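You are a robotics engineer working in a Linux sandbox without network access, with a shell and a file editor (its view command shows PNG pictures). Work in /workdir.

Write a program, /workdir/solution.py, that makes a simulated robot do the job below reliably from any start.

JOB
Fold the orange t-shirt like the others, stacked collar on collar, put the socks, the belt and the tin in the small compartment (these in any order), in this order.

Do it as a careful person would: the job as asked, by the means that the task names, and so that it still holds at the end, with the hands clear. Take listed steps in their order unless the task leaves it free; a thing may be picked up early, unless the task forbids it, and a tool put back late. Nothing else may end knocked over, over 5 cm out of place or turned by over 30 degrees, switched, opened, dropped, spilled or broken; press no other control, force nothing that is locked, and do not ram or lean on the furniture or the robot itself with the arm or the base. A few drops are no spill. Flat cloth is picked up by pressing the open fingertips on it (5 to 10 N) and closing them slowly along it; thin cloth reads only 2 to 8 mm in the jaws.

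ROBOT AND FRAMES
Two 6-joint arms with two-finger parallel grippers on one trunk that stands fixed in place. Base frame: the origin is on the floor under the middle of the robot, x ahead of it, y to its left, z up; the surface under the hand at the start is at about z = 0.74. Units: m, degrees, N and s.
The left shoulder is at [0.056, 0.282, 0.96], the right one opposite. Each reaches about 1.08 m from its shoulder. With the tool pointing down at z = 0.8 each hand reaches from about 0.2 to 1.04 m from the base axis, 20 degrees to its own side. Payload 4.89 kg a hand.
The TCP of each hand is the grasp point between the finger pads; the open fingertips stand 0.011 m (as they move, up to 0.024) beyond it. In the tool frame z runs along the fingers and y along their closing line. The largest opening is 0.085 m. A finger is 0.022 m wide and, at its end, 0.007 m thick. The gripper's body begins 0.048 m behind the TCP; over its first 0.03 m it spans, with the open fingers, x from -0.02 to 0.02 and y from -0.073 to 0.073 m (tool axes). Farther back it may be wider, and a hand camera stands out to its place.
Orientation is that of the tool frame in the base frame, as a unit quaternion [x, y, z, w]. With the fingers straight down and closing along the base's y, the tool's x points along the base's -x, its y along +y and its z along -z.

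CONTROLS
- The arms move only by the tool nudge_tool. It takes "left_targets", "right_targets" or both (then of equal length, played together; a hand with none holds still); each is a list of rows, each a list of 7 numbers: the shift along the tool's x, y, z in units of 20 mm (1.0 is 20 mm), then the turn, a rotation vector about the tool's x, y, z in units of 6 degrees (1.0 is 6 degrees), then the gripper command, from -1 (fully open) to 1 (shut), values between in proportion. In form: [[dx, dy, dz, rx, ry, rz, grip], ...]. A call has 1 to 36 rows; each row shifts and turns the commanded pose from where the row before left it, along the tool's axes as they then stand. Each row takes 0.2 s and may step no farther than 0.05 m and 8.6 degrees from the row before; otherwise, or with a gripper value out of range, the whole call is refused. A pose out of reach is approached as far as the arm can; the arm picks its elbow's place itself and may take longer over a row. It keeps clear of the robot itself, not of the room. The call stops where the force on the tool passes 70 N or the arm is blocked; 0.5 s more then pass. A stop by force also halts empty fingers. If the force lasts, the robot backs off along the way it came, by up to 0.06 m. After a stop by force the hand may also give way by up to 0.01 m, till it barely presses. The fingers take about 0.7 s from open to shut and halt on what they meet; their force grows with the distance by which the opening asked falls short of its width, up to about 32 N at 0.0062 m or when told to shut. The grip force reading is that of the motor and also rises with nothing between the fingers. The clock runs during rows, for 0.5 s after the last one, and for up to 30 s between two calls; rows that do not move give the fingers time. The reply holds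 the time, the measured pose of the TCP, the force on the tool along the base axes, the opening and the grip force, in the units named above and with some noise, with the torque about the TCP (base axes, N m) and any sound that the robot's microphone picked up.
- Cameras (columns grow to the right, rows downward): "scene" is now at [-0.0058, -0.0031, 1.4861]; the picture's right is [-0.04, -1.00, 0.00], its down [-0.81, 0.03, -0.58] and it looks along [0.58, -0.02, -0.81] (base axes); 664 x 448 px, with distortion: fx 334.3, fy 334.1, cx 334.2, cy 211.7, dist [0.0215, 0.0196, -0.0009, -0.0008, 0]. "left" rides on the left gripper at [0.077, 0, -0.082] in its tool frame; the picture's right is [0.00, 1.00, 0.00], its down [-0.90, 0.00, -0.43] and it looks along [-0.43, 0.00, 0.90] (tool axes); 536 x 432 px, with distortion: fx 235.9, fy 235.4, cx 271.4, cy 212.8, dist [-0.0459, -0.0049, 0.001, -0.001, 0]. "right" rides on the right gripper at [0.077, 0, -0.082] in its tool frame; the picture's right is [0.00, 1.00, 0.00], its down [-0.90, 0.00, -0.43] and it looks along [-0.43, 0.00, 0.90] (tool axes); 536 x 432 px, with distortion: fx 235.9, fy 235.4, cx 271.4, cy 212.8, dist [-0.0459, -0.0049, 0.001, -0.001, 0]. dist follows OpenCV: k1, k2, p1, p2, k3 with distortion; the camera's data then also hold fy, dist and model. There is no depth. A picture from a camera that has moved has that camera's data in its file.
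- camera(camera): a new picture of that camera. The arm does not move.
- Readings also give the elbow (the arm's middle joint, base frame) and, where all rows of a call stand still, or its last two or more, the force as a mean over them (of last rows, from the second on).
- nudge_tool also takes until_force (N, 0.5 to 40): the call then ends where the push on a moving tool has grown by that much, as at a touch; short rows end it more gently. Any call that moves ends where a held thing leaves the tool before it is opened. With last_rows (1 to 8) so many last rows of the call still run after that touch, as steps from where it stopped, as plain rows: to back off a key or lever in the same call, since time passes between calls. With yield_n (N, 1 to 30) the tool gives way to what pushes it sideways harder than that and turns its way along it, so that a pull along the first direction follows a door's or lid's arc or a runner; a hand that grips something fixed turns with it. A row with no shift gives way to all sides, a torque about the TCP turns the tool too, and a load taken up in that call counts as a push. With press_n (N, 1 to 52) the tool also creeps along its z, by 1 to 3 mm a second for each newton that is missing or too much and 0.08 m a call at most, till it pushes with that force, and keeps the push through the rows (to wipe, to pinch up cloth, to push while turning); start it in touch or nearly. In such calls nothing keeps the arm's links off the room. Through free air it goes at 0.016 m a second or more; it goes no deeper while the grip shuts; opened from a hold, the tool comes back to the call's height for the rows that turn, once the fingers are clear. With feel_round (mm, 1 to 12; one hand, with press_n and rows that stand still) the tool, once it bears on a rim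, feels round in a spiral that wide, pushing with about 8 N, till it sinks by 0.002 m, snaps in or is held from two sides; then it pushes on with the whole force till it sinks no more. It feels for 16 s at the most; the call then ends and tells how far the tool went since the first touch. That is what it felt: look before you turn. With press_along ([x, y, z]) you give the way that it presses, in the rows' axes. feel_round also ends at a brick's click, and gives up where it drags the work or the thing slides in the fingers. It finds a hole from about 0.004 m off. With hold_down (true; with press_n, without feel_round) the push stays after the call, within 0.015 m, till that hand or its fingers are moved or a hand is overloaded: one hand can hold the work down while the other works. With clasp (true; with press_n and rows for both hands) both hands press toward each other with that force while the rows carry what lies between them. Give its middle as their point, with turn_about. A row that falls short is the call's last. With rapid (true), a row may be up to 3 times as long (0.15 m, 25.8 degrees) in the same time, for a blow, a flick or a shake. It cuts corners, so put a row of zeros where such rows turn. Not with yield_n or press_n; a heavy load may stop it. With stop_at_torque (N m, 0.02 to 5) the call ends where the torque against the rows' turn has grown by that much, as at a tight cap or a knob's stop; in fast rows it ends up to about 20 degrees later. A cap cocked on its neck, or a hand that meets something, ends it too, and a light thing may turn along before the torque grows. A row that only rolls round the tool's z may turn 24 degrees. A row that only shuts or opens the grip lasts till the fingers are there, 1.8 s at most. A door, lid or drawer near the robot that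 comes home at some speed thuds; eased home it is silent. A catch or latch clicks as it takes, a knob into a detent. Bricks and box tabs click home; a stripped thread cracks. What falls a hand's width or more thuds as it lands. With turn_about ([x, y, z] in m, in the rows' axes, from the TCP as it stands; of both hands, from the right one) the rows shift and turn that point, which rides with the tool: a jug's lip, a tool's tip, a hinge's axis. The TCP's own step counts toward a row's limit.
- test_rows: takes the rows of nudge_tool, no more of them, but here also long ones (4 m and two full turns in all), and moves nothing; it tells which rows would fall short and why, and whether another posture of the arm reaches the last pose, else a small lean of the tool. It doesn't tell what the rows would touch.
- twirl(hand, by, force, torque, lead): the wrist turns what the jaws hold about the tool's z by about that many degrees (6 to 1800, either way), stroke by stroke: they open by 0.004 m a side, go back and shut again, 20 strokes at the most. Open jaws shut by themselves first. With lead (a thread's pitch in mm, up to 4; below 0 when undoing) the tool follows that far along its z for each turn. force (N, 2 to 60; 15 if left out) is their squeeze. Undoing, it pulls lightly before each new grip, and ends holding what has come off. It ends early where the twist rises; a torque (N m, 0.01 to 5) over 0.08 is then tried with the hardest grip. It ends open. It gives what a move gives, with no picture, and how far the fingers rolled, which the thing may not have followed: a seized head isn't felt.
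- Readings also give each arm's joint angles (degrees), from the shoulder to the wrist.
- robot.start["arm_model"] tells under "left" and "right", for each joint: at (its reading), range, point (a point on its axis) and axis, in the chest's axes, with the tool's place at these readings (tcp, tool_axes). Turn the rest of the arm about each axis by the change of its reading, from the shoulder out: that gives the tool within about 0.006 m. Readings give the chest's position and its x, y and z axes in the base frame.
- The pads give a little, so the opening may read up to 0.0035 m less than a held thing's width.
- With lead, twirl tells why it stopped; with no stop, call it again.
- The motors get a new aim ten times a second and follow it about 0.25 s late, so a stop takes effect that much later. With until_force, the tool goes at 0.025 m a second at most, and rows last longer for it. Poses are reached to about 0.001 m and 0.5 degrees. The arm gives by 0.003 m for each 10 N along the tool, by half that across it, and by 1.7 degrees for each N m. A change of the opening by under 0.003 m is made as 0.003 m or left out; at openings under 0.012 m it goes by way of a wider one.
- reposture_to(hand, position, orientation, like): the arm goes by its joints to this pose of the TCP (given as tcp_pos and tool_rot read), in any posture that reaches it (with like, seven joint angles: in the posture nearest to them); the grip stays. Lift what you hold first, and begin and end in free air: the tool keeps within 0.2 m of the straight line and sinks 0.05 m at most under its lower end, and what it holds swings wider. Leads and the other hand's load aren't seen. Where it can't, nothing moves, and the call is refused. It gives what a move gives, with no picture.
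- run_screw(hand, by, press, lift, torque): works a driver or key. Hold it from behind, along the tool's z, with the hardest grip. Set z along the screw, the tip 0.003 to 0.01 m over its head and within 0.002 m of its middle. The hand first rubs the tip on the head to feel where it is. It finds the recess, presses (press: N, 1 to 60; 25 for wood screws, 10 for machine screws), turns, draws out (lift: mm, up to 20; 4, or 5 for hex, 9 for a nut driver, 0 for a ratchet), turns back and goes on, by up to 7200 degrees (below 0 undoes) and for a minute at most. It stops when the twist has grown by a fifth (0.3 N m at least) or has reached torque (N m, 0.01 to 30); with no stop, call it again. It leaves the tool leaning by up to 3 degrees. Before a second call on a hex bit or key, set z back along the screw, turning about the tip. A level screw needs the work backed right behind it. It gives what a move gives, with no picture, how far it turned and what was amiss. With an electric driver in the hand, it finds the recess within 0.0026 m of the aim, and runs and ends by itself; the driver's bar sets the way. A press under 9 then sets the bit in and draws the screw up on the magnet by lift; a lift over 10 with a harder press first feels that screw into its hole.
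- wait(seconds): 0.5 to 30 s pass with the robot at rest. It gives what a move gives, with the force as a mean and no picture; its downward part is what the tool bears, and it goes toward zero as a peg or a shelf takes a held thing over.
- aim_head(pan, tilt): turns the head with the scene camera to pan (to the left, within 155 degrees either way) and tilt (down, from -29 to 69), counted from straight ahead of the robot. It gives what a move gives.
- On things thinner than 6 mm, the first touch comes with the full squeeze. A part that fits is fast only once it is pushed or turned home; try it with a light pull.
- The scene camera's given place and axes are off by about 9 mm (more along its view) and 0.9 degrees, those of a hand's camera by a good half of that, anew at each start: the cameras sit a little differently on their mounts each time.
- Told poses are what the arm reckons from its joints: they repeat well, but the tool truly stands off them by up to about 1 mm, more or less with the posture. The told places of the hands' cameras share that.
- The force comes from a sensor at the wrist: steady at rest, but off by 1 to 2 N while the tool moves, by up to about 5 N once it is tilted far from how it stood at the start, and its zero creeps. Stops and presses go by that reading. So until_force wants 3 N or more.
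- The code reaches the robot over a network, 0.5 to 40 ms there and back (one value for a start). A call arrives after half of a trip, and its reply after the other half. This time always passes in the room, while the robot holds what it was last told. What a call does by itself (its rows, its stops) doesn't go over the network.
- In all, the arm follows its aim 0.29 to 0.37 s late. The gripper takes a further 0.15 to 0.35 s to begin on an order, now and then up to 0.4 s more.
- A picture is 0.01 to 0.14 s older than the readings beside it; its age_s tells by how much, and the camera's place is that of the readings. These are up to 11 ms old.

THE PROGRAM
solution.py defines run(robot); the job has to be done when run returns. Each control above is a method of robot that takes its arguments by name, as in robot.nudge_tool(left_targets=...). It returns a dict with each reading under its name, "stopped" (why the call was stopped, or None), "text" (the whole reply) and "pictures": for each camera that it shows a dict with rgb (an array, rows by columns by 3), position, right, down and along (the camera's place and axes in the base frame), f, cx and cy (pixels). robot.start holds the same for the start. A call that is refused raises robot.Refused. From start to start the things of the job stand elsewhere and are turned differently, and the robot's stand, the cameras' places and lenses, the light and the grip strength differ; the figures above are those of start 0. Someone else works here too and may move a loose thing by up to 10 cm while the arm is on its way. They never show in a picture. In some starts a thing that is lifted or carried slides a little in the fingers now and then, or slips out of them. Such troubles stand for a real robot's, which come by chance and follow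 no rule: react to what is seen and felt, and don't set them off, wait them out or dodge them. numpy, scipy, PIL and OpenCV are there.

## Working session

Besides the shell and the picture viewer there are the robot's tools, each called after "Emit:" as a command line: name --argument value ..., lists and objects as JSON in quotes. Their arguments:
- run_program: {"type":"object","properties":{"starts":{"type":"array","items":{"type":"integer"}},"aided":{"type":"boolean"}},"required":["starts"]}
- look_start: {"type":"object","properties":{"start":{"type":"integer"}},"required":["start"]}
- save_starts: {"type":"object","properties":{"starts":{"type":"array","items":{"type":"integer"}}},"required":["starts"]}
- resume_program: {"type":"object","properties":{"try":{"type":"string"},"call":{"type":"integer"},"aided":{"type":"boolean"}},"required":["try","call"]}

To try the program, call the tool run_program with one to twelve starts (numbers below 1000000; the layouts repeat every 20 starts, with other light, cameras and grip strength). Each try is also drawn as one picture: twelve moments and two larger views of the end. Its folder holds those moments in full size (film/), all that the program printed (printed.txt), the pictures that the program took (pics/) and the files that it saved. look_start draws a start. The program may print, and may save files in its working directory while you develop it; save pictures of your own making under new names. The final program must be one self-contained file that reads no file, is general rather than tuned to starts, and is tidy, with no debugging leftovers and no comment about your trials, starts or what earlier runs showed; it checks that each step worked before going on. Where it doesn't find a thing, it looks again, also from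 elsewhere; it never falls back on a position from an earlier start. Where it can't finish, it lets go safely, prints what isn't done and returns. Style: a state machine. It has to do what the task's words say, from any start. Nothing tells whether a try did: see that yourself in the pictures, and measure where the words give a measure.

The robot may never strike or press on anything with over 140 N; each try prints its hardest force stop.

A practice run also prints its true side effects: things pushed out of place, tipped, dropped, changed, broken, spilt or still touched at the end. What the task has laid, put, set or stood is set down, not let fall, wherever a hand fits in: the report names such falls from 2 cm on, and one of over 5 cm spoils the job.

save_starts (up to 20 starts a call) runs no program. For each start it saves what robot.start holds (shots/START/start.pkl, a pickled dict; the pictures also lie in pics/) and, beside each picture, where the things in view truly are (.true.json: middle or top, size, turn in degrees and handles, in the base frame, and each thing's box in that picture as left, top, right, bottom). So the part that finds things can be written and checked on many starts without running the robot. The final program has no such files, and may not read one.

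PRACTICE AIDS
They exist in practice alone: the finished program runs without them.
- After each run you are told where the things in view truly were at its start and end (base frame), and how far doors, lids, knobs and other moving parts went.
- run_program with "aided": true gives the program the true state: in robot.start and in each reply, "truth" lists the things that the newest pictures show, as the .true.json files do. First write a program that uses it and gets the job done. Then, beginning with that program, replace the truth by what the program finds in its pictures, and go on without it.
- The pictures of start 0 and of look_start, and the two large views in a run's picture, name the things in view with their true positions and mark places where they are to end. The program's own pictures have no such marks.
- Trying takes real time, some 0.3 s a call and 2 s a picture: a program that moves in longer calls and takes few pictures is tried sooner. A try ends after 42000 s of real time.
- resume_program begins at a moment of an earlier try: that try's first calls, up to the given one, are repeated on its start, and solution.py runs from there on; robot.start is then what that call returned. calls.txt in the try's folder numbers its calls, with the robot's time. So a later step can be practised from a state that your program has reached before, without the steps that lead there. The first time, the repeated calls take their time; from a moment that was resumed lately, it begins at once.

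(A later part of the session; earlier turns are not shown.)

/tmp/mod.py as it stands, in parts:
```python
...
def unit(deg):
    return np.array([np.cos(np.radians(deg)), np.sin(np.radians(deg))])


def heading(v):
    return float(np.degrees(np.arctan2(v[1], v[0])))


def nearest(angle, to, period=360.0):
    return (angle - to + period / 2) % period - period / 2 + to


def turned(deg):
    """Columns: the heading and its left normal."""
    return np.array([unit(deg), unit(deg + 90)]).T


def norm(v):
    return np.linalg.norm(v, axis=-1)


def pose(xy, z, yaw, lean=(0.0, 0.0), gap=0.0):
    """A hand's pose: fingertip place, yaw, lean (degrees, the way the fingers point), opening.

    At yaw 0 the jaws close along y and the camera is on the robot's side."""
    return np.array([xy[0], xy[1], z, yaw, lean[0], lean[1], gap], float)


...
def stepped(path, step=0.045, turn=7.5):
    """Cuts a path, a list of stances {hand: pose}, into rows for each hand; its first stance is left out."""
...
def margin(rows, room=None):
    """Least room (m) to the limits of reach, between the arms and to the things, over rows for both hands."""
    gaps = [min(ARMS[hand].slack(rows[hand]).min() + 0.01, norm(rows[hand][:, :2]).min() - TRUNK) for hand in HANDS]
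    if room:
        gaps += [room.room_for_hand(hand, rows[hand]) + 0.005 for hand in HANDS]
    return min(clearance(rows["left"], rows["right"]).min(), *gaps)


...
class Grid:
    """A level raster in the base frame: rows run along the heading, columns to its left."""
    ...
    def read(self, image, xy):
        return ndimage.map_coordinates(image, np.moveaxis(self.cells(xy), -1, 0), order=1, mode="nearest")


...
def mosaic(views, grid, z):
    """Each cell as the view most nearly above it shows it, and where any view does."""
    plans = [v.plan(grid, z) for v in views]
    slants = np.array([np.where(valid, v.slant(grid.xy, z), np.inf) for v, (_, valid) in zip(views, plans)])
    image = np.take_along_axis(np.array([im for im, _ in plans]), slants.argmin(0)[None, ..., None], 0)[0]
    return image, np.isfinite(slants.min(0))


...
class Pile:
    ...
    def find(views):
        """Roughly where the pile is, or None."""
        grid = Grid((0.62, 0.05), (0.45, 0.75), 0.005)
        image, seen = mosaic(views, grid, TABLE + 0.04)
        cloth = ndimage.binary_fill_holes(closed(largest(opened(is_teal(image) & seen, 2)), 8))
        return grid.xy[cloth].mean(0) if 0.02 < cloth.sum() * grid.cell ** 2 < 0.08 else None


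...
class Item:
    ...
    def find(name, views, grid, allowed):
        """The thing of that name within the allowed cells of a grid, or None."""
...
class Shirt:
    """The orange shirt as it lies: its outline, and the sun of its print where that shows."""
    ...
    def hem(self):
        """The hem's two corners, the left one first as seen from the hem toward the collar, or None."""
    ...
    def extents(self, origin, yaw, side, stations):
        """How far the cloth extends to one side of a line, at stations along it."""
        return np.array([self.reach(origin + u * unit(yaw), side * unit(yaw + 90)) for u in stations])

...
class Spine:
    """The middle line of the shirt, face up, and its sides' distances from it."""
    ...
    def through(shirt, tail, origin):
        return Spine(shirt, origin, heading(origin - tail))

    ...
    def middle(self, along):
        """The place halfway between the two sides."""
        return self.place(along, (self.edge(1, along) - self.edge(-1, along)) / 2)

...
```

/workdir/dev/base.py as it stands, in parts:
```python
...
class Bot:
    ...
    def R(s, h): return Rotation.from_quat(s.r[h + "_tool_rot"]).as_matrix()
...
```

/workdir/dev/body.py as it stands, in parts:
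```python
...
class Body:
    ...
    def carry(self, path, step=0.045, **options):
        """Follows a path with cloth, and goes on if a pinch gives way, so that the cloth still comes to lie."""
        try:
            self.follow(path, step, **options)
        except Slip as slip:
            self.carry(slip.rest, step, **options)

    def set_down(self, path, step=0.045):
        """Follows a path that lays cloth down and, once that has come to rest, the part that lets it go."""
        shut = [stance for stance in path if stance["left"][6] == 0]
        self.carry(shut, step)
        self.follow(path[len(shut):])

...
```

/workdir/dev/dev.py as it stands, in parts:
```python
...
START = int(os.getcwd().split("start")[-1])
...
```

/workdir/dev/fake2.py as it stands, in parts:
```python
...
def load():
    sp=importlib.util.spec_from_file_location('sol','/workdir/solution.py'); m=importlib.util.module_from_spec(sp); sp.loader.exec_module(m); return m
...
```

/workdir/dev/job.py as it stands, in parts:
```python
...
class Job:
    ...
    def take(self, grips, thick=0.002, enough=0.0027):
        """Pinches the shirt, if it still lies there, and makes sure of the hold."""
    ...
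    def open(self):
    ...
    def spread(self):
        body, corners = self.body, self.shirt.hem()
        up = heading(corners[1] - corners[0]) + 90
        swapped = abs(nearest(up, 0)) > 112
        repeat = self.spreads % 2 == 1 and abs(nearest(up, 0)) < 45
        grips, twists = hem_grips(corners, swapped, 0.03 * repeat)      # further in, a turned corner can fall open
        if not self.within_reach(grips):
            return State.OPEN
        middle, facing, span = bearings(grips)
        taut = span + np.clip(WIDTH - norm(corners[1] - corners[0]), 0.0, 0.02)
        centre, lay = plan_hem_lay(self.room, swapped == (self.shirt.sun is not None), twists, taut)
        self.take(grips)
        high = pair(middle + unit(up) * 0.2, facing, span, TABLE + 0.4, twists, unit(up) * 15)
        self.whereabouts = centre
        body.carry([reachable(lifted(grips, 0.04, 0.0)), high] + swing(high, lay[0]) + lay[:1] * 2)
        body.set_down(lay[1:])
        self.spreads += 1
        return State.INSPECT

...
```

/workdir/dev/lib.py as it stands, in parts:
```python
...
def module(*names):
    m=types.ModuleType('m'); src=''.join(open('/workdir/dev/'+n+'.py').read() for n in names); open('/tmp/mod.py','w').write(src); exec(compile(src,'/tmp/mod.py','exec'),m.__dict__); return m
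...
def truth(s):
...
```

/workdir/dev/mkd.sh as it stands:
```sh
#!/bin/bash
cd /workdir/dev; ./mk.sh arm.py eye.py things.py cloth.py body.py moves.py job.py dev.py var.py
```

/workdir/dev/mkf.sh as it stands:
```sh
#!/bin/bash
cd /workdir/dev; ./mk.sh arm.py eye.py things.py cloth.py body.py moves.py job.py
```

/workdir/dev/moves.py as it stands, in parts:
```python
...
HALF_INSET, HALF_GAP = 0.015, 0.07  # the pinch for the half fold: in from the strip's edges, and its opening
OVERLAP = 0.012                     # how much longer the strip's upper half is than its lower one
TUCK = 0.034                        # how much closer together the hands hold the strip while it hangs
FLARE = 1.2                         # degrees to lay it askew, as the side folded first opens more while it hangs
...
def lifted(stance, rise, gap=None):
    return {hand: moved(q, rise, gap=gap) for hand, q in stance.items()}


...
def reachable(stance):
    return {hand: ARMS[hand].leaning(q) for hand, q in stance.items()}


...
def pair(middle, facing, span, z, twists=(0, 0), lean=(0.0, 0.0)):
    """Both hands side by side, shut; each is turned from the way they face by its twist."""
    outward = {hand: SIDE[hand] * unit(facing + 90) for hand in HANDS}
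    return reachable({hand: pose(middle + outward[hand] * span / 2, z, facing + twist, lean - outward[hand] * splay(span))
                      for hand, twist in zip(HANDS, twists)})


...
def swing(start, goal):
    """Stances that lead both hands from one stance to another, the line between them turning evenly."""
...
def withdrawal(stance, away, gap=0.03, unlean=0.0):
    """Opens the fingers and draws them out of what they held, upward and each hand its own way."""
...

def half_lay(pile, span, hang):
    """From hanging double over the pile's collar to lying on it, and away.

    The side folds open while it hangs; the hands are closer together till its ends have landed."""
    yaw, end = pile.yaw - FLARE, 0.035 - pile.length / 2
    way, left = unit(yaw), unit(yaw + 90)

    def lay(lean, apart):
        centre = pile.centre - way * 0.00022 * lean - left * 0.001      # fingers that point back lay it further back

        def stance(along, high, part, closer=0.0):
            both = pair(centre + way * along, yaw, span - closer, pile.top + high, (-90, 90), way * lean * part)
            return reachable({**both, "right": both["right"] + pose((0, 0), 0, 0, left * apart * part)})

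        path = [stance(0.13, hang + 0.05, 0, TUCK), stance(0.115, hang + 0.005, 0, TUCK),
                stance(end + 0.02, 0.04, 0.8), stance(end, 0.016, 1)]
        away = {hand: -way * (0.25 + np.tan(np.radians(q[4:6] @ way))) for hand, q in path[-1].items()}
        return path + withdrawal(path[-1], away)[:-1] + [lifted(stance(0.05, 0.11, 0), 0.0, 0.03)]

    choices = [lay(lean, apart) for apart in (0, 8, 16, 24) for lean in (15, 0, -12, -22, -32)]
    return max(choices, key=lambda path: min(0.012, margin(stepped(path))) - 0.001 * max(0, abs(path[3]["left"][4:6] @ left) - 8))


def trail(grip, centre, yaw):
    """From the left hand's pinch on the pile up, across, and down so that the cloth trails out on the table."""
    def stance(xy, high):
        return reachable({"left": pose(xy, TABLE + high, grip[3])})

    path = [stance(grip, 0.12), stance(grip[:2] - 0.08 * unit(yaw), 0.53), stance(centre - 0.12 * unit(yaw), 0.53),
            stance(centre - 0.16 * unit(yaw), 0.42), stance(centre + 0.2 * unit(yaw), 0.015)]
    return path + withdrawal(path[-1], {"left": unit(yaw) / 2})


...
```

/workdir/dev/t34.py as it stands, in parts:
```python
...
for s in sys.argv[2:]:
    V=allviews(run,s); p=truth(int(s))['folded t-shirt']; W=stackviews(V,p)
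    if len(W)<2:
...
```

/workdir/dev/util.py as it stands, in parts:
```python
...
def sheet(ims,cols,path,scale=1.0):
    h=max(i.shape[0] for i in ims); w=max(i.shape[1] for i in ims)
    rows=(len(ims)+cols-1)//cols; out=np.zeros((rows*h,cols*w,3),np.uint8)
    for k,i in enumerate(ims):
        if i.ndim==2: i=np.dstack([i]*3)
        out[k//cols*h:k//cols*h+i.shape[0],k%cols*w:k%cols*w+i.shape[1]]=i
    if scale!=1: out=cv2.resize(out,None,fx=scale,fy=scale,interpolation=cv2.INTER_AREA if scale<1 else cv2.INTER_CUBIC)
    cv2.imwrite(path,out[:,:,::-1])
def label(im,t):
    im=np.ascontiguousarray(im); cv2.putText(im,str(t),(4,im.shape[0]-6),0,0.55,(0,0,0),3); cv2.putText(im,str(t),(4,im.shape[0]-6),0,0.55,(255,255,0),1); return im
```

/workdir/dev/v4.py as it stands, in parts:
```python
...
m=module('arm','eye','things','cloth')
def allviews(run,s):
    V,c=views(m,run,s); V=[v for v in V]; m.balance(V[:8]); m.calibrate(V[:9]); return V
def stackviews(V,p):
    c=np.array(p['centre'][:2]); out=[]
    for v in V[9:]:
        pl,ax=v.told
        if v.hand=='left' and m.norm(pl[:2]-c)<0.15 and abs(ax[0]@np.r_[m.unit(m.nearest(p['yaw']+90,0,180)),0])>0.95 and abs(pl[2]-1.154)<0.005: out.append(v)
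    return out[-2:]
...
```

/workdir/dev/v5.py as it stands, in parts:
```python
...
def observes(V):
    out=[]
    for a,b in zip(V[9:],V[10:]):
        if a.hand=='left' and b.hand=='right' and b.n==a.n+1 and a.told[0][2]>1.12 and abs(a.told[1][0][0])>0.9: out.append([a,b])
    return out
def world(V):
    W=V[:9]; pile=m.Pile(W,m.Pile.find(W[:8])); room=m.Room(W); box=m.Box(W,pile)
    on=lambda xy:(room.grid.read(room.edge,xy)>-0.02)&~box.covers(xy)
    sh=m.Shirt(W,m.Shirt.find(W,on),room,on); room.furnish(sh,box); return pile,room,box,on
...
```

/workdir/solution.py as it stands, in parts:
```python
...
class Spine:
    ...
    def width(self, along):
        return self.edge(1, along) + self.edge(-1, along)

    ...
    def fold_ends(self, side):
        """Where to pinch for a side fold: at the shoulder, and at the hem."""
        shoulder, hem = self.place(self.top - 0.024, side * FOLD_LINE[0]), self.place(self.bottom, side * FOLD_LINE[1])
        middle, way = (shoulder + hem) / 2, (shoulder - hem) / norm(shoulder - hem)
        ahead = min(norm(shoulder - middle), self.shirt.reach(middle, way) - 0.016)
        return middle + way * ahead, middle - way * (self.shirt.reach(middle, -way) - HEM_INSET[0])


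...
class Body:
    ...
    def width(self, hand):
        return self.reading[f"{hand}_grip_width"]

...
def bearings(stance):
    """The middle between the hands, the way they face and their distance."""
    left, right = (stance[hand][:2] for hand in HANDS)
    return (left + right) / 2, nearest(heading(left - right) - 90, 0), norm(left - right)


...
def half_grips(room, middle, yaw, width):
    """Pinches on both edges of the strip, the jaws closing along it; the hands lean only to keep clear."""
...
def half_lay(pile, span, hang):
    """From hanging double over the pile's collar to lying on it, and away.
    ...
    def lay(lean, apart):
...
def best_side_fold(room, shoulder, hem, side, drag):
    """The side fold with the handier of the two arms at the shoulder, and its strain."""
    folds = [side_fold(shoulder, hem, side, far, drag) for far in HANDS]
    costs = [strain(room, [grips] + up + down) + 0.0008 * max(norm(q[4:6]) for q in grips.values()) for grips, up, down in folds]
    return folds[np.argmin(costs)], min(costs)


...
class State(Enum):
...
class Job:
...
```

View /tmp/a.png

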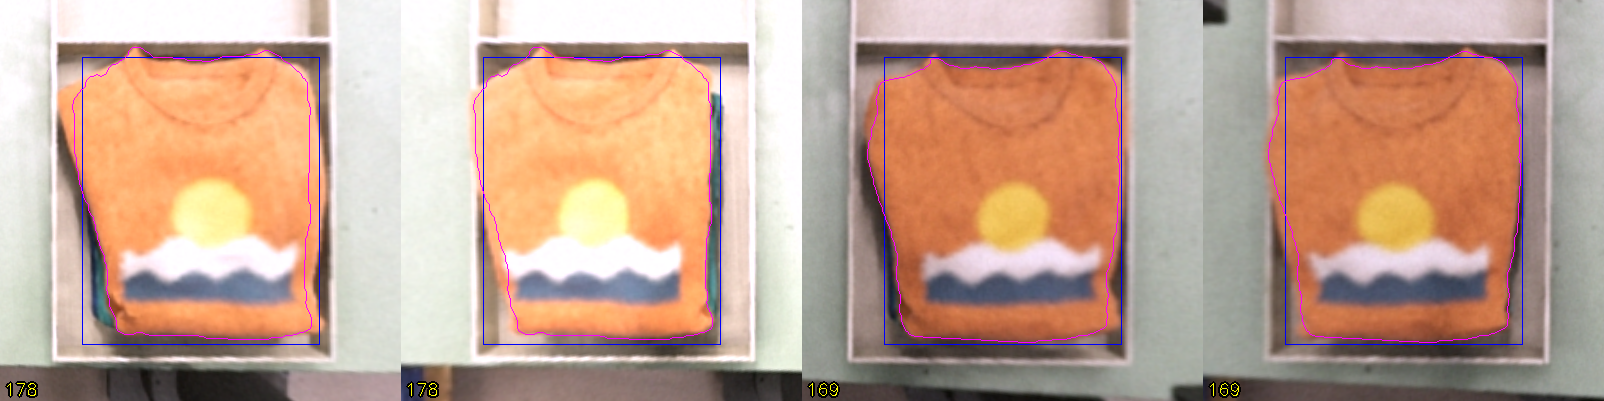

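View /workdir/runs/018_start172/film.png

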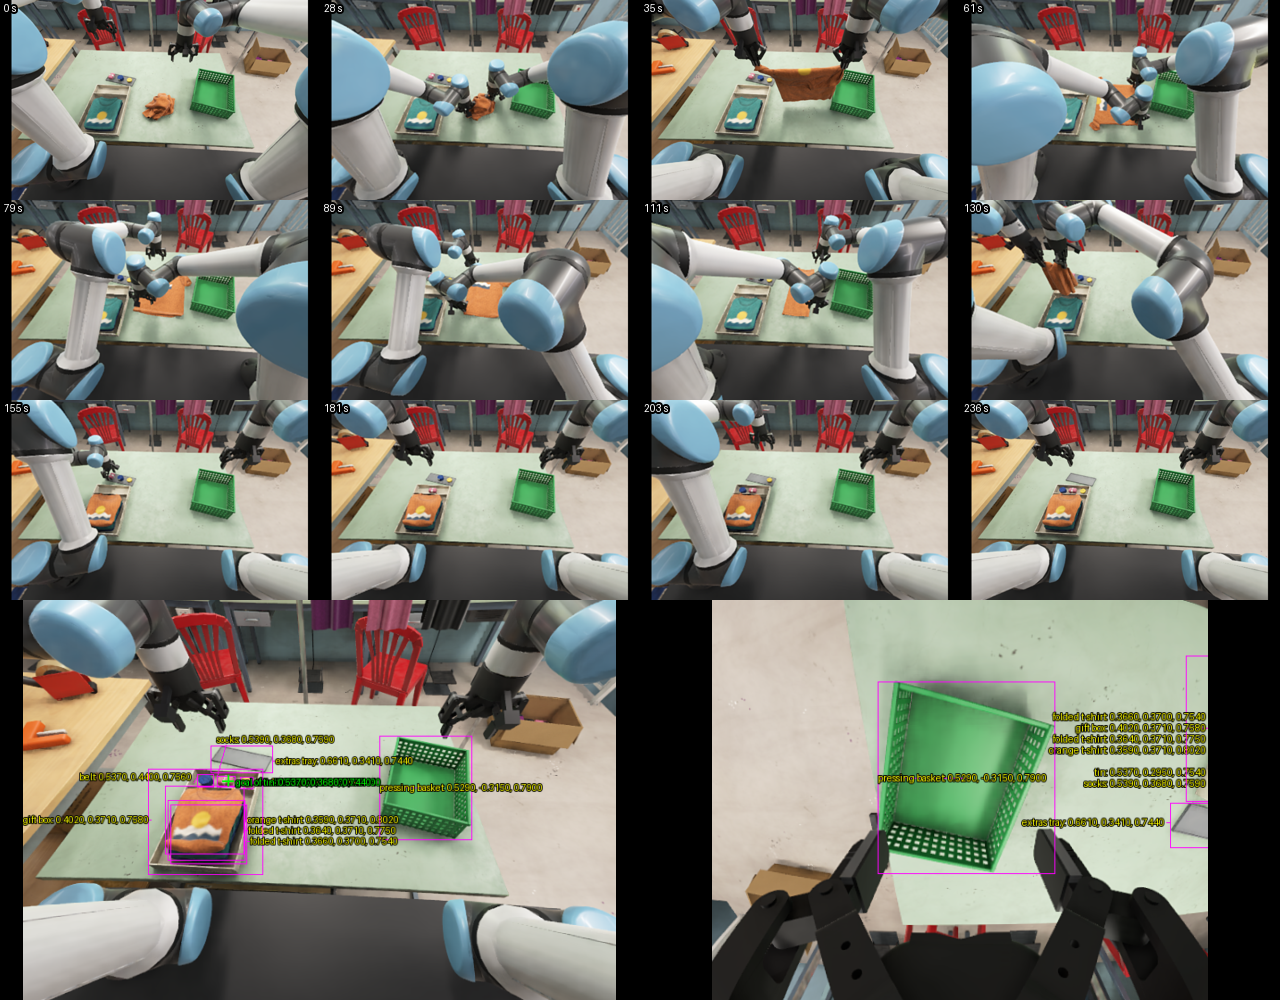

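```bash
cd /workdir/dev; python3 - <<'E'
import glob,cv2,numpy as np
from util import sheet,label
fs=sorted(glob.glob('../runs/018_start172/pics/*left.png'))[-15:]
sheet([label(np.ascontiguousarray(cv2.resize(cv2.imread(f)[:,:,::-1],None,fx=.55,fy=.55)),f.split('/')[-1]) for f in fs],5,'/tmp/b.png')
E
cat > t36.py <<'E'
from v5 import *
from multiprocessing import Pool
import pickle
def one(a):
    run,s=a
    V=allviews(run,s); pile,room,box,on=world(V); O=observes(V); p=truth(int(s))['folded t-shirt']; W=stackviews(V,p)
    yaw=m.nearest(p['yaw']+90,0,180); c=np.array(p['centre'][:2]); out=dict(s=s); ims=[]
    for k,U in zip(('flat','one','two'),O[-3:]):
        sh=m.Shirt(U,m.Shirt.find(U,on),room,on)
        y0=m.heading(sh.sun-sh.centre) if k!='one' else out['yaw']; 
        if k=='flat':
            h=sh.hem(); y0=m.heading(sh.sun-h.mean(0)); out['yaw']=y0
        else: y0=out['yaw']
        sp=m.Spine(sh,sh.sun,y0)
        if k=='two': sp=m.Spine.through(sh,sp.middle(sp.bottom),sp.middle(0.0)); out['sunoff']=((sh.sun-sp.origin)@m.turned(sp.yaw))[1]; out['syaw']=sp.yaw; out['at']=sp.origin
        out[k]=(sp.extents[1],sp.extents[-1],sp.length)
        g=m.Grid(sh.sun-0.07*m.unit(y0),(0.24,0.24 if k=='flat' else 0.11),0.002,y0); ims.append(up(m.mosaic(U,g,0.743)[0]))
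    E=[]
    for v,side in zip(W,(1,-1)):
        sh=m.Shirt([v],c,room,lambda xy:m.norm(xy-c)<0.2,0.79,0.25,0.55); E.append(sh.extents(c,yaw,side,np.array([-0.09,-0.05,0,0.04,0.07])))
    out['pk']=E
    g=m.Grid(c,(0.15,0.13),0.00125,yaw); ims.append(up(m.mosaic(W,g,0.795)[0]))
    out['im']=np.hstack([i[:241] for i in (ims[0],ims[2],ims[3])]); return out
jobs=[('017',s) for s in range(148,160)]+[('018',s) for s in (160,161,162,163,164,165,166,167,169,170,172,178)]
with Pool(2) as P: R=P.map(one,jobs)
pickle.dump(R,open('/tmp/R.pkl','wb'))
R.sort(key=lambda r:r['pk'][0][3:].max()); f=lambda a:' '.join(f'{1000*x:3.0f}' for x in np.ravel(a))
for r in R: print(r['s'],'pkL',f(r['pk'][0]),'pkR',f(r['pk'][1]),'| stripL',f(r['two'][0][[0,11,18,23]]),'R',f(r['two'][1][[0,11,18,23]]),'sun',f(r['sunoff']),'yaw %.0f'%r['syaw'],'| sleeve',f([r['flat'][0].max(),r['flat'][1].max()]))
sheet([label(r['im'],str(r['s'])) for r in R[:6]+R[-6:]],3,'/tmp/a.png')
E
python3 t36.py
```

```text
160 pkL  78  76  76  79  79 pkR  81  84  90  91  94 | stripL  79  78  75  77 R  83  78  76  77 sun  -2 yaw -3 | sleeve 205 255
166 pkL  78  79  81  81  83 pkR  83  85  93  97  95 | stripL  81  80  77  80 R  81  80  81  78 sun  -5 yaw -2 | sleeve 214 224
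170 pkL  78  80  81  87  87 pkR  80  77  88  87  87 | stripL  79  80  75  78 R  80  78  77  75 sun  -4 yaw -2 | sleeve 224 203
161 pkL  75  77  81  86  88 pkR  82  89  88  91  90 | stripL  83  83  78  80 R  85  83  81  78 sun  -4 yaw 33 | sleeve 243 197
167 pkL  82  85  85  87  89 pkR  78  84  87  89 102 | stripL  85  82  78  81 R  81  84  80  75 sun  -2 yaw -0 | sleeve 206 206
163 pkL  79  80  85  88  89 pkR  84  86  90  92  93 | stripL  80  81  79  81 R  78  81  81  78 sun  -2 yaw 33 | sleeve 211 207
156 pkL  83  86  93  90  88 pkR  80  83  90  95  97 | stripL  93  83  80  83 R  84  82  84  77 sun  -3 yaw 21 | sleeve 214 244
148 pkL  83  81  85  88  90 pkR  92  94  93  94  94 | stripL  86  85  84  85 R  79  88  84  87 sun   2 yaw -2 | sleeve 208 207
162 pkL  83  83  87  91  92 pkR  82  89  91  96 102 | stripL  83  83  82  84 R  81  83  82  82 sun   1 yaw -1 | sleeve 208 224
157 pkL  81  81  87  94  93 pkR  90  91  95  96  94 | stripL  77  82  82  85 R  77  82  84  83 sun  -9 yaw -1 | sleeve 218 232
151 pkL  85  84  87  92  94 pkR  88  90  93  98  98 | stripL  85  83  82  84 R  81  85  85  81 sun  -0 yaw -7 | sleeve 212 217
164 pkL  83  86  85  94  94 pkR  81  81  86  89  91 | stripL  77  82  77  79 R  81  80  81  75 sun  -0 yaw -1 | sleeve 207 204
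152 pkL  81  84  87  94  96 pkR  84  88  93  94  96 | stripL  86  83  81  82 R  85  85  82  74 sun  -1 yaw -10 | sleeve 208 243
165 pkL  84  84  91  97  97 pkR  88  87  89  93  88 | stripL  86  86  82  82 R  84  86  84  76 sun  -2 yaw -1 | sleeve 190 254
172 pkL  78  84  89  96  98 pkR  87  92  97 100  98 | stripL  85  84  81  83 R  81  85  82  78 sun  -2 yaw -6 | sleeve 212 220
153 pkL  84  86  90  97  98 pkR  84  88  96  95  99 | stripL  82  84  82  87 R  86  84  84  81 sun  -2 yaw -3 | sleeve 214 216
154 pkL  93  94  89  96 100 pkR  86  87 101  90  86 | stripL  80  86  83  82 R  84  86  84  79 sun  -2 yaw -3 | sleeve 203 200
155 pkL  82  82  92  98 101 pkR  91  93  94  93  90 | stripL  84  84  83  84 R  83  84  85  80 sun   2 yaw 28 | sleeve 217 242
158 pkL  81  85  93  98 101 pkR  85  90  93  94  92 | stripL  89  86  81  83 R  81  86  83  77 sun  -0 yaw -2 | sleeve 211 222
150 pkL  82  86  96 102  99 pkR  85  92  96  97  99 | stripL  85  84  83  84 R  81  84  85  79 sun   6 yaw 18 | sleeve 222 211
159 pkL  82  90  95 101 103 pkR  94  92  95  97  97 | stripL  87  87  84  87 R  85  86  86  79 sun  -4 yaw -2 | sleeve 243 223
149 pkL  80  82  90 101 103 pkR  80  79  88  89  83 | stripL  80  82  79  80 R  77  83  79  76 sun   3 yaw -1 | sleeve 238 191
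169 pkL  84  86  99 109 109 pkR  83  86  93  93  92 | stripL  80  83  82  83 R  80  84  84  79 sun  -5 yaw 2 | sleeve 204 216
178 pkL  71  77  93 107 114 pkR  86  84  87  88  88 | stripL  80  81  79  80 R  80  81  79  80 sun   0 yaw -2 | sleeve 211 212
```

View /tmp/b.png

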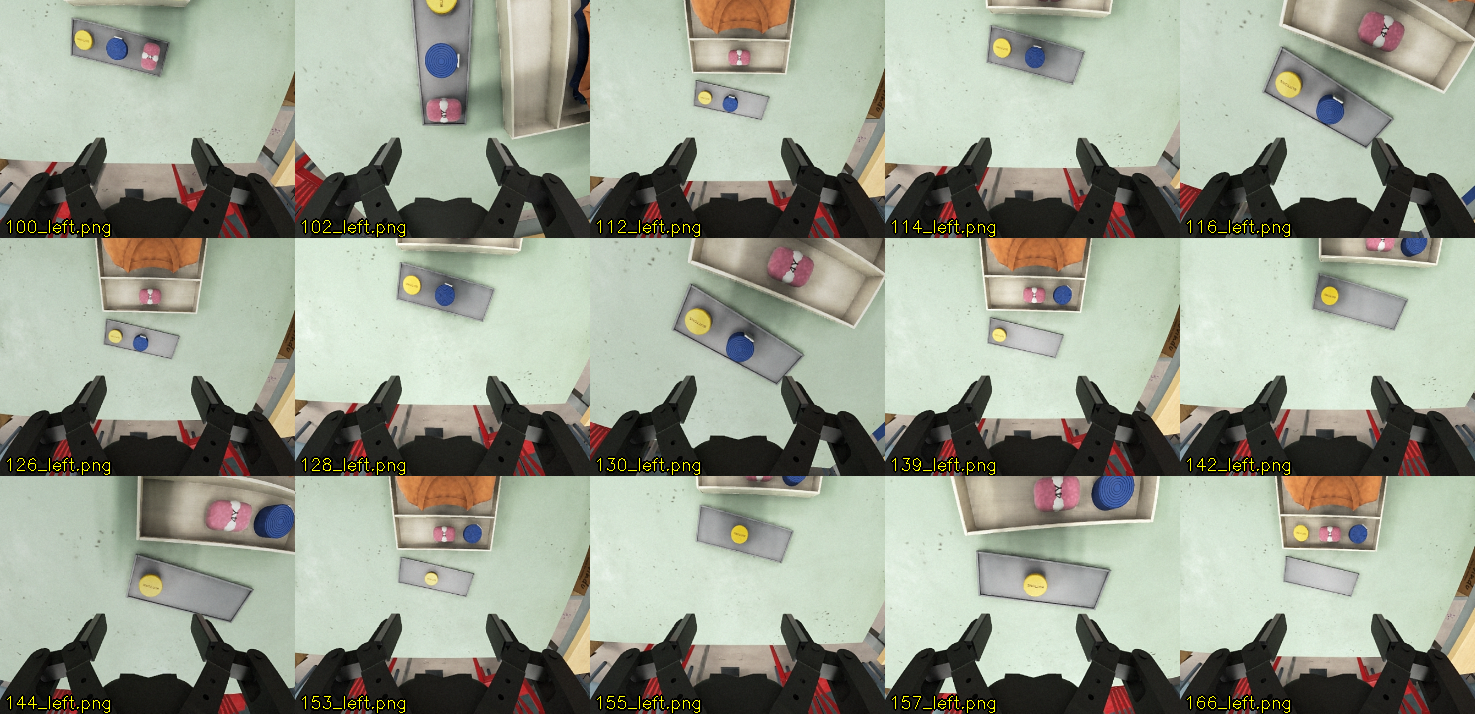

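View /tmp/a.png

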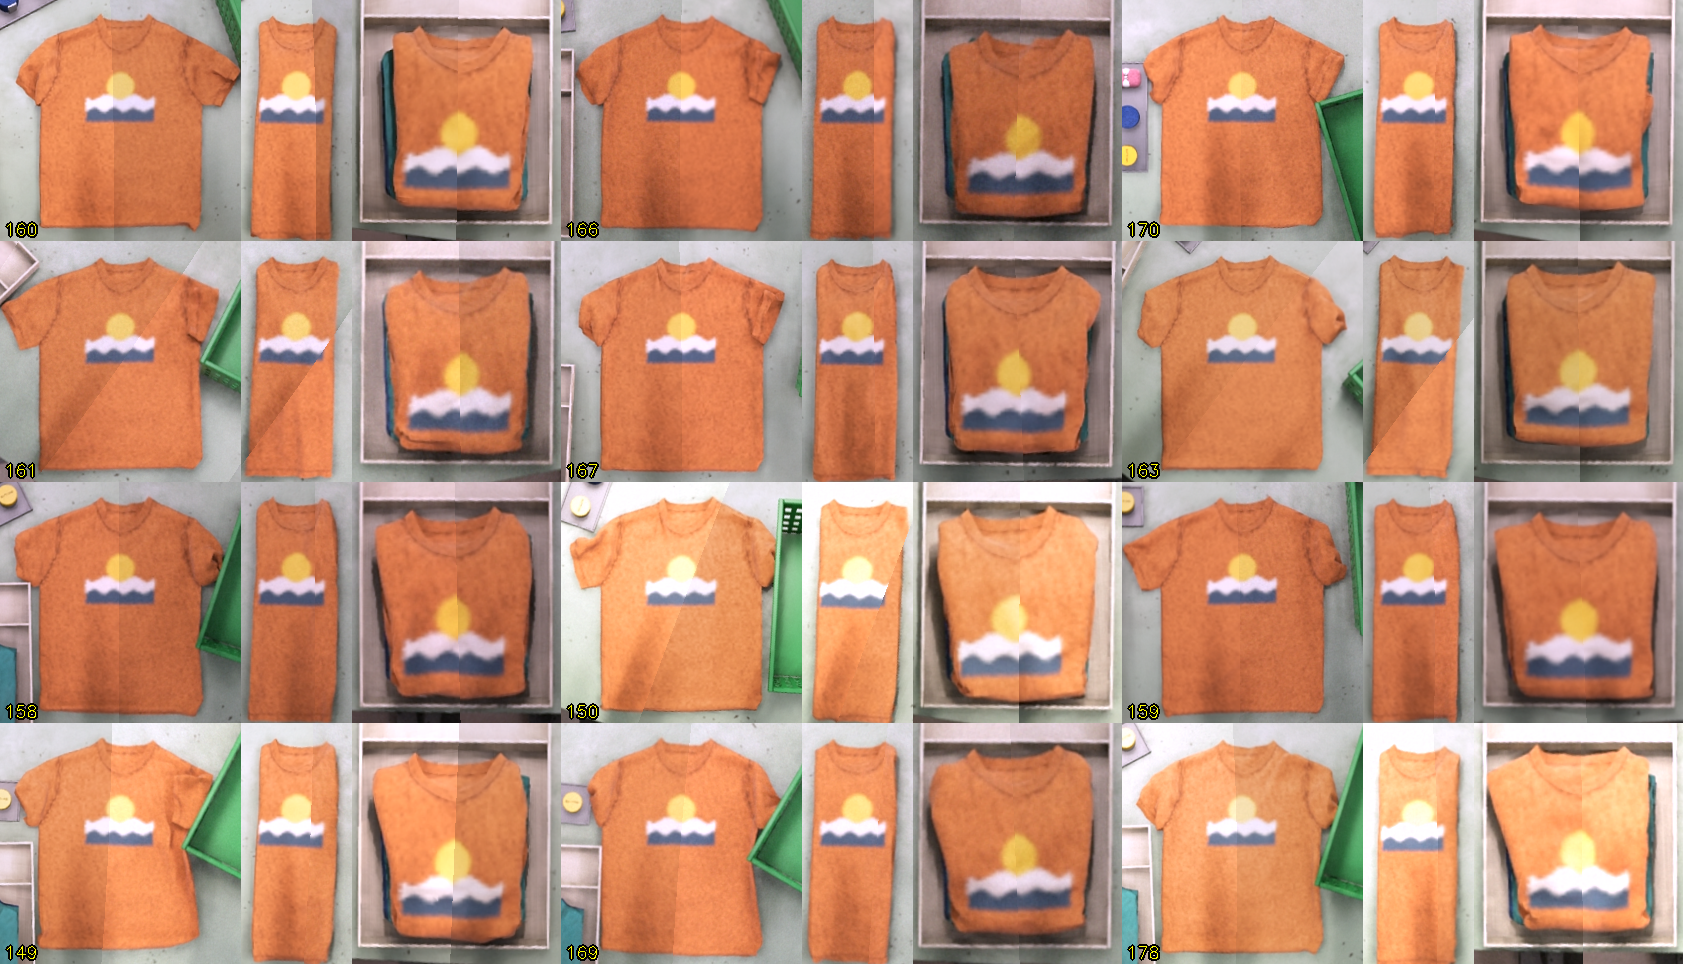

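```bash
cd /workdir/dev
cat > t37.py <<'E'
import v4, lib
v4.m=m=lib.module('arm','eye','things','cloth','body','moves')
import v5; v5.m=m
from v5 import *
m=v4.m
from multiprocessing import Pool
import pickle
R={r['s']:r for r in pickle.load(open('/tmp/R.pkl','rb'))}
def rel(q,yaw): return np.int32(np.round(q[4:6]@m.turned(yaw))).tolist()
def one(a):
    run,s=a
    V=allviews(run,s); pile,room,box,on=world(V); O=observes(V); r=R[s]; o=f"{s} L{1000*r['pk'][0][3:].max():.0f} fl{1000*(r['pk'][0][3:].max()-r['pk'][0][0]):3.0f} fr{1000*(r['pk'][1][3:].max()-r['pk'][1][0]):3.0f} "
    U=O[-3]; sh=m.Shirt(U,m.Shirt.find(U,on),room,on); sp=m.Spine(sh,sh.sun,r['yaw'])
    for side in (1,-1):
        (g,up_,dn),c=m.best_side_fold(room,*sp.fold_ends(side),side,0.01); far=max(m.HANDS,key=lambda h:g[h][:2]@m.unit(sp.yaw)); near=[h for h in m.HANDS if h!=far][0]
        o+=f"| far {far[0]} {rel(g[far],sp.yaw)} {rel(g[near],sp.yaw)} "
    U=O[-1]; sh=m.Shirt(U,m.Shirt.find(U,on),room,on); sp=m.Spine(sh,r['at'],r['syaw']); upper=(sp.length+m.OVERLAP)/2
    g=m.half_grips(room,sp.middle(sp.top-upper),sp.yaw,sp.width(sp.top-upper)); mid,fa,span=m.bearings(g); lay=m.half_lay(pile,span,upper-0.035)
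    o+=f"| at {np.round(mid,2)} grips {[rel(q,sp.yaw) for q in g.values()]} hang {[rel(q,pile.yaw) for q in lay[1].values()]} lay {[rel(q,pile.yaw) for q in lay[3].values()]} move {np.round(m.bearings(lay[0])[0]-mid,2)} turn {pile.yaw-sp.yaw:.0f}"
    return r['pk'][0][3:].max()-r['pk'][0][0],o
jobs=[('017',s) for s in range(148,160)]+[('018',s) for s in (160,161,162,163,164,165,166,167,169,170,172,178)]
with Pool(2) as P:
    for _,l in sorted(P.map(one,jobs)): print(l)
E
python3 t37.py
```

```text
160 L79 fl  1 fr 14 | far l [0, 0] [0, 0] | far l [0, 0] [0, 0] | at [ 0.44 -0.05] grips [[0, -5], [0, 5]] hang [[0, -12], [0, 12]] lay [[-12, -4], [-12, 5]] move [0.06 0.4 ] turn 11
166 L83 fl  5 fr 14 | far l [0, 0] [0, 0] | far l [0, 0] [0, 0] | at [ 0.44 -0.01] grips [[0, -4], [0, 4]] hang [[0, -11], [0, 11]] lay [[-5, -1], [0, 4]] move [0.07 0.32] turn 2
156 L90 fl  7 fr 17 | far l [0, 0] [0, 0] | far l [0, 0] [0, 0] | at [ 0.48 -0.11] grips [[0, -3], [0, 3]] hang [[0, -10], [0, 10]] lay [[-12, -3], [-12, 3]] move [0.03 0.36] turn -7
148 L90 fl  7 fr  2 | far l [0, 0] [0, 0] | far l [0, 0] [0, 0] | at [ 0.5  -0.09] grips [[0, -2], [0, 2]] hang [[0, -9], [0, 9]] lay [[0, -2], [0, 2]] move [0.04 0.4 ] turn -1
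167 L89 fl  7 fr 24 | far l [0, 0] [0, 0] | far r [0, 0] [0, 0] | at [ 0.56 -0.12] grips [[0, -3], [0, 3]] hang [[0, -10], [0, 10]] lay [[-2, -1], [0, 3]] move [-0.06  0.33] turn -1
154 L100 fl  8 fr  5 | far l [0, 0] [0, 0] | far l [0, 0] [0, 0] | at [ 0.48 -0.02] grips [[0, -2], [0, 2]] hang [[0, -9], [0, 9]] lay [[0, -2], [0, 2]] move [0.07 0.35] turn 1
162 L92 fl  9 fr 21 | far l [0, 0] [0, 0] | far l [0, 0] [0, 0] | at [ 0.56 -0.01] grips [[0, -3], [0, 3]] hang [[0, -10], [5, 13]] lay [[15, -3], [15, 3]] move [0.1  0.34] turn 13
151 L94 fl  9 fr 10 | far r [0, 0] [0, 0] | far r [0, 0] [0, 0] | at [ 0.64 -0.03] grips [[0, -3], [0, 3]] hang [[0, -9], [0, 9]] lay [[15, -3], [15, 2]] move [0.01 0.32] turn 8
170 L87 fl 10 fr  7 | far l [0, 0] [0, 0] | far l [0, 0] [0, 0] | at [0.63 0.06] grips [[0, -13], [0, -3]] hang [[0, -11], [17, 24]] lay [[-32, -4], [-25, 11]] move [-0.12  0.46] turn 11
163 L89 fl 11 fr  9 | far l [0, 0] [0, 0] | far l [0, 0] [0, 0] | at [ 0.51 -0.03] grips [[0, -4], [0, 4]] hang [[0, -11], [0, 11]] lay [[-12, -4], [-12, 4]] move [0.01 0.4 ] turn -23
164 L94 fl 11 fr 10 | far l [0, 0] [0, 0] | far r [0, 0] [0, 0] | at [0.65 0.01] grips [[0, -4], [0, 4]] hang [[0, -11], [0, 11]] lay [[7, -1], [15, 4]] move [-0.06  0.32] turn 7
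157 L94 fl 13 fr  7 | far l [0, 0] [0, 0] | far l [0, 0] [0, 0] | at [ 0.5  -0.03] grips [[0, -3], [0, 3]] hang [[0, -10], [0, 10]] lay [[0, -3], [0, 3]] move [0.1  0.33] turn 3
161 L88 fl 13 fr  9 | far l [0, 0] [0, 0] | far l [3, 0] [0, 0] | at [ 0.63 -0.1 ] grips [[0, -19], [0, -13]] hang [[0, -10], [0, 10]] lay [[15, -3], [15, 3]] move [0.02 0.38] turn -43
165 L97 fl 14 fr  4 | far l [0, 0] [0, 0] | far r [0, 0] [0, 0] | at [ 0.58 -0.1 ] grips [[0, -2], [0, 2]] hang [[0, -9], [0, 9]] lay [[15, -3], [15, 2]] move [0.06 0.38] turn 5
153 L98 fl 14 fr 15 | far l [0, 0] [0, 0] | far l [0, 0] [0, 0] | at [ 0.58 -0.02] grips [[0, -3], [0, 3]] hang [[0, -9], [25, 26]] lay [[15, -3], [15, 2]] move [0.08 0.48] turn 14
152 L96 fl 15 fr 12 | far l [0, 0] [0, 0] | far l [0, 0] [0, 0] | at [0.56 0.02] grips [[0, -3], [0, 3]] hang [[0, -10], [0, 10]] lay [[-12, -3], [-12, 3]] move [-0.06  0.35] turn 10
155 L101 fl 18 fr  3 | far l [0, 0] [0, 0] | far l [0, 0] [0, 0] | at [0.5  0.04] grips [[0, -2], [0, 2]] hang [[0, -9], [17, 21]] lay [[-12, -2], [-12, 11]] move [0.   0.48] turn -18
172 L98 fl 20 fr 14 | far l [0, 0] [0, 0] | far r [0, 0] [0, 0] | at [0.56 0.03] grips [[0, -2], [0, 2]] hang [[0, -9], [0, 9]] lay [[-12, -2], [-12, 3]] move [-0.07  0.33] turn 6
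150 L102 fl 20 fr 14 | far l [0, 0] [0, 0] | far l [0, 0] [0, 0] | at [0.46 0.01] grips [[0, -10], [0, -6]] hang [[0, -9], [17, 21]] lay [[-32, -2], [-26, 10]] move [0.05 0.5 ] turn -8
159 L103 fl 20 fr  4 | far l [0, 0] [0, 0] | far l [0, 0] [0, 0] | at [ 0.48 -0.05] grips [[0, -2], [0, 2]] hang [[0, -8], [0, 8]] lay [[0, -2], [0, 2]] move [0.07 0.36] turn 0
158 L101 fl 20 fr  9 | far l [0, 0] [0, 0] | far l [0, 0] [0, 0] | at [ 0.56 -0.04] grips [[0, -18], [0, -14]] hang [[0, -9], [0, 9]] lay [[0, 1], [0, 2]] move [-0.03  0.29] turn 4
149 L103 fl 23 fr  8 | far l [0, 0] [0, 0] | far l [0, 0] [0, 0] | at [ 0.57 -0.  ] grips [[0, -20], [0, -12]] hang [[0, -10], [0, 10]] lay [[-12, -3], [-12, 4]] move [-0.07  0.28] turn 5
169 L109 fl 26 fr 10 | far l [0, 0] [0, 0] | far l [0, 0] [0, 0] | at [0.58 0.02] grips [[0, -19], [0, -13]] hang [[0, -10], [0, 10]] lay [[-12, -3], [-12, 3]] move [-0.08  0.26] turn 2
178 L114 fl 42 fr  2 | far l [0, 0] [0, 0] | far l [0, 0] [0, 0] | at [ 0.56 -0.04] grips [[0, -20], [0, -12]] hang [[0, -11], [0, 11]] lay [[0, -1], [0, 4]] move [-0.02  0.29] turn 4
```

```bash
cd /workdir/dev; python3 - <<'E'
def sub(f,a,b):
    s=open(f).read(); assert s.count(a)==1,(f,a,s.count(a)); open(f,'w').write(s.replace(a,b))
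s=open('moves.py').read(); a=s.index('def half_lay('); b=s.index('def trail(')
s=s[:a]+'''def half_lay(pile, grips, hang):
    """From the pinch on the strip to its hanging double over the pile's collar; and from there to lying on it, and away.

    The side folds tend to open while it hangs, so the hands close in and turn inward till its ends have landed.
    A hand that leant outward for the pinch stays so, or its side would swing out."""
    middle, facing, span = bearings(grips)
    slant = np.mean([q[4:6] @ unit(facing + 90) for q in grips.values()])
    yaw, end = pile.yaw - FLARE, 0.035 - pile.length / 2
    way, left = unit(yaw), unit(yaw + 90)

    def hold(xy, facing, high, hanging, lean=(0.0, 0.0), apart=0.0):
        both = pair(xy, facing, span - TUCK * hanging, pile.top + high, (-90, 90), lean)
        rolls = {"left": min(slant, 0) - ROLL * hanging, "right": max(slant, 0) + ROLL * hanging + apart}
        return reachable({hand: q + pose((0, 0), 0, 0, unit(facing + 90) * rolls[hand]) for hand, q in both.items()})

    def lay(lean, apart):
        centre = pile.centre - way * 0.00022 * lean - left * 0.001      # fingers that point back lay it further back

        def stance(along, high, part, hanging=False):
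            return hold(centre + way * along, yaw, high, hanging, way * lean * part, apart * part)

        path = [stance(0.13, hang + 0.05, 0, True), stance(0.115, hang + 0.005, 0, True),
                stance(end + 0.02, 0.04, 0.8), stance(end, 0.016, 1)]
        away = {hand: -way * (0.25 + np.tan(np.radians(q[4:6] @ way))) for hand, q in path[-1].items()}
        return path + withdrawal(path[-1], away)[:-1] + [lifted(stance(0.05, 0.11, 0), 0.0, 0.03)]

    def merit(path):
        return min(0.012, margin(stepped(path))) - 0.001 * max(0, abs(path[3]["left"][4:6] @ left - min(slant, 0)) - 8)

    down = max((lay(lean, apart) for apart in (0, 8, 16, 24) for lean in (15, 0, -12, -22, -32)), key=merit)
    raised = hold(middle, facing, hang + 0.05, True)
    return [raised] + swing(raised, down[0]) + down[:1] * 2, down[1:]


'''+s[b:]
open('moves.py','w').write(s)
sub('moves.py','TUCK = 0.034                        # how much closer together the hands hold the strip while it hangs','TUCK, ROLL = 0.034, 0               # while the strip hangs: how much closer the hands are, and their turn inward')
sub('job.py','''        middle, facing, span = bearings(grips)
        lay = half_lay(self.pile, span, upper - HALF_GAP / 2)
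        raised = pair(middle, facing, span - TUCK, lay[0]["left"][2], (-90, 90))
        self.take(grips, 0.005, 0.004)
        body.carry([raised] + swing(raised, lay[0]) + lay[:1] * 2, 0.04)
        body.set_down(lay[1:], 0.03)
''','''        up, down = half_lay(self.pile, grips, upper - HALF_GAP / 2)
        self.take(grips, 0.005, 0.004)
        body.carry(up, 0.04)
        body.set_down(down, 0.03)
''')
E
cat > t38.py <<'E'
import v4, lib, sys
v4.m=m=lib.module('arm','eye','things','cloth','body','moves')
import v5; v5.m=m
from v5 import *
m=v4.m
from multiprocessing import Pool
import pickle
R={r['s']:r for r in pickle.load(open('/tmp/R.pkl','rb'))}
def rel(q,yaw): return np.int32(np.round(q[4:6]@m.turned(yaw))).tolist()
def one(a):
    run,s=a
    V=allviews(run,s); pile,room,box,on=world(V); O=observes(V); r=R[s]; o=''
    U=O[-1]; sh=m.Shirt(U,m.Shirt.find(U,on),room,on); sp=m.Spine(sh,r['at'],r['syaw']); upper=(sp.length+m.OVERLAP)/2
    g=m.half_grips(room,sp.middle(sp.top-upper),sp.yaw,sp.width(sp.top-upper))
    for m.ROLL in (0,12):
        u,d=m.half_lay(pile,g,upper-0.035)
        o+=f"\n   roll {m.ROLL} m up {m.margin(m.stepped([g]+u),room):.3f} down {m.margin(m.stepped(u[-1:]+d)):.3f} hang {[rel(q,pile.yaw) for q in d[0].values()]} lay {[rel(q,pile.yaw) for q in d[2].values()]}"
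    return f"{s} grips {[rel(q,sp.yaw) for q in g.values()]}"+o
jobs=[('017',s) for s in (149,150,153,155,156)]+[('018',s) for s in (160,161,162,167,169,170,178)]
with Pool(2) as P:
    for l in P.map(one,jobs): print(l)
E
python3 t38.py
```

```text
149 grips [[0, -20], [0, -12]]
   roll 0 m up 0.030 down 0.018 hang [[-1, -26], [0, 10]] lay [[-10, -13], [0, 4]]
   roll 12 m up 0.038 down 0.018 hang [[-1, -38], [0, 22]] lay [[-10, -13], [0, 4]]
150 grips [[0, -10], [0, -6]]
   roll 0 m up 0.023 down 0.019 hang [[0, -17], [17, 21]] lay [[-22, -10], [-16, 3]]
   roll 12 m up 0.033 down 0.019 hang [[-1, -29], [18, 33]] lay [[-22, -10], [-16, 3]]
153 grips [[0, -3], [0, 3]]
   roll 0 m up 0.020 down 0.019 hang [[0, -9], [25, 26]] lay [[15, -3], [15, 2]]
   roll 12 m up 0.029 down 0.019 hang [[0, -21], [25, 38]] lay [[15, -3], [15, 2]]
155 grips [[0, -2], [0, 2]]
   roll 0 m up 0.020 down 0.018 hang [[0, -9], [17, 21]] lay [[-12, -2], [-12, 11]]
   roll 12 m up 0.029 down 0.018 hang [[0, -21], [18, 33]] lay [[-12, -2], [-12, 11]]
156 grips [[0, -3], [0, 3]]
   roll 0 m up 0.020 down 0.020 hang [[0, -10], [0, 10]] lay [[-12, -3], [-12, 3]]
   roll 12 m up 0.027 down 0.020 hang [[0, -22], [0, 22]] lay [[-12, -3], [-12, 3]]
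160 grips [[0, -5], [0, 5]]
   roll 0 m up 0.020 down 0.020 hang [[0, -12], [0, 12]] lay [[-12, -4], [-12, 5]]
   roll 12 m up 0.029 down 0.020 hang [[0, -24], [0, 24]] lay [[-12, -4], [-12, 5]]
161 grips [[0, -19], [0, -13]]
   roll 0 m up 0.024 down 0.037 hang [[-1, -26], [0, 10]] lay [[15, -19], [15, 3]]
   roll 12 m up 0.038 down 0.058 hang [[-1, -38], [0, 22]] lay [[15, -19], [15, 3]]
162 grips [[0, -3], [0, 3]]
   roll 0 m up 0.020 down 0.018 hang [[0, -10], [5, 13]] lay [[15, -3], [15, 3]]
   roll 12 m up 0.029 down 0.020 hang [[0, -22], [5, 25]] lay [[15, -3], [15, 3]]
167 grips [[0, -3], [0, 3]]
   roll 0 m up 0.020 down 0.014 hang [[0, -10], [0, 10]] lay [[-2, -1], [0, 3]]
   roll 12 m up 0.029 down 0.014 hang [[0, -22], [0, 22]] lay [[-2, -1], [0, 3]]
169 grips [[0, -19], [0, -13]]
   roll 0 m up 0.030 down 0.019 hang [[-1, -26], [0, 10]] lay [[-10, -12], [0, 3]]
   roll 12 m up 0.038 down 0.019 hang [[-1, -38], [0, 22]] lay [[-10, -12], [0, 3]]
170 grips [[0, -13], [0, -3]]
   roll 0 m up 0.022 down 0.019 hang [[0, -19], [17, 24]] lay [[-22, -12], [-19, 7]]
   roll 12 m up 0.032 down 0.019 hang [[-1, -31], [18, 36]] lay [[-22, -12], [-19, 7]]
178 grips [[0, -20], [0, -12]]
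   roll 0 m up 0.029 down 0.020 hang [[-1, -27], [0, 11]] lay [[-3, -12], [0, 4]]
   roll 12 m up 0.037 down 0.020 hang [[-1, -39], [0, 23]] lay [[-3, -12], [0, 4]]
```

```bash
cd /workdir/dev; cat > var.py <<'E'

ROLL = 0 if START in (189, 198, 209, 218) else 12
_cs = Job.check_stack
Job.check_stack = lambda s: (_cs(s), State.DONE)[1]
Job.finish = _finish
REAL_CAP = 5000
E
./mkd.sh; python3 fake2.py 69 78 2>&1 | cut -c1-300
```

```text
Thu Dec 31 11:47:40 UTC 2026
69 B t=134 [' (0.6s): (([ 0.46, -0.1 ]), -40) room -0.007 cost 0.003', ' (0.4s): (([0.54, 0.02]), 98) room -0.007 cost 0.000', ' (0.9s): (([0.62, 0.01]), 5) room -0.010 cost 0.000'] 
    []
78 A t=129 [' (1.1s): (([ 0.78, -0.04]), 60) room 0.022 cost 0.015', ' (0.9s): (([ 0.5 , -0.02]), 98) room 0.005 cost 0.000', ' (1.5s): (([ 0.58, -0.03]), 0) room 0.005 cost 0.000'] 
    []
```

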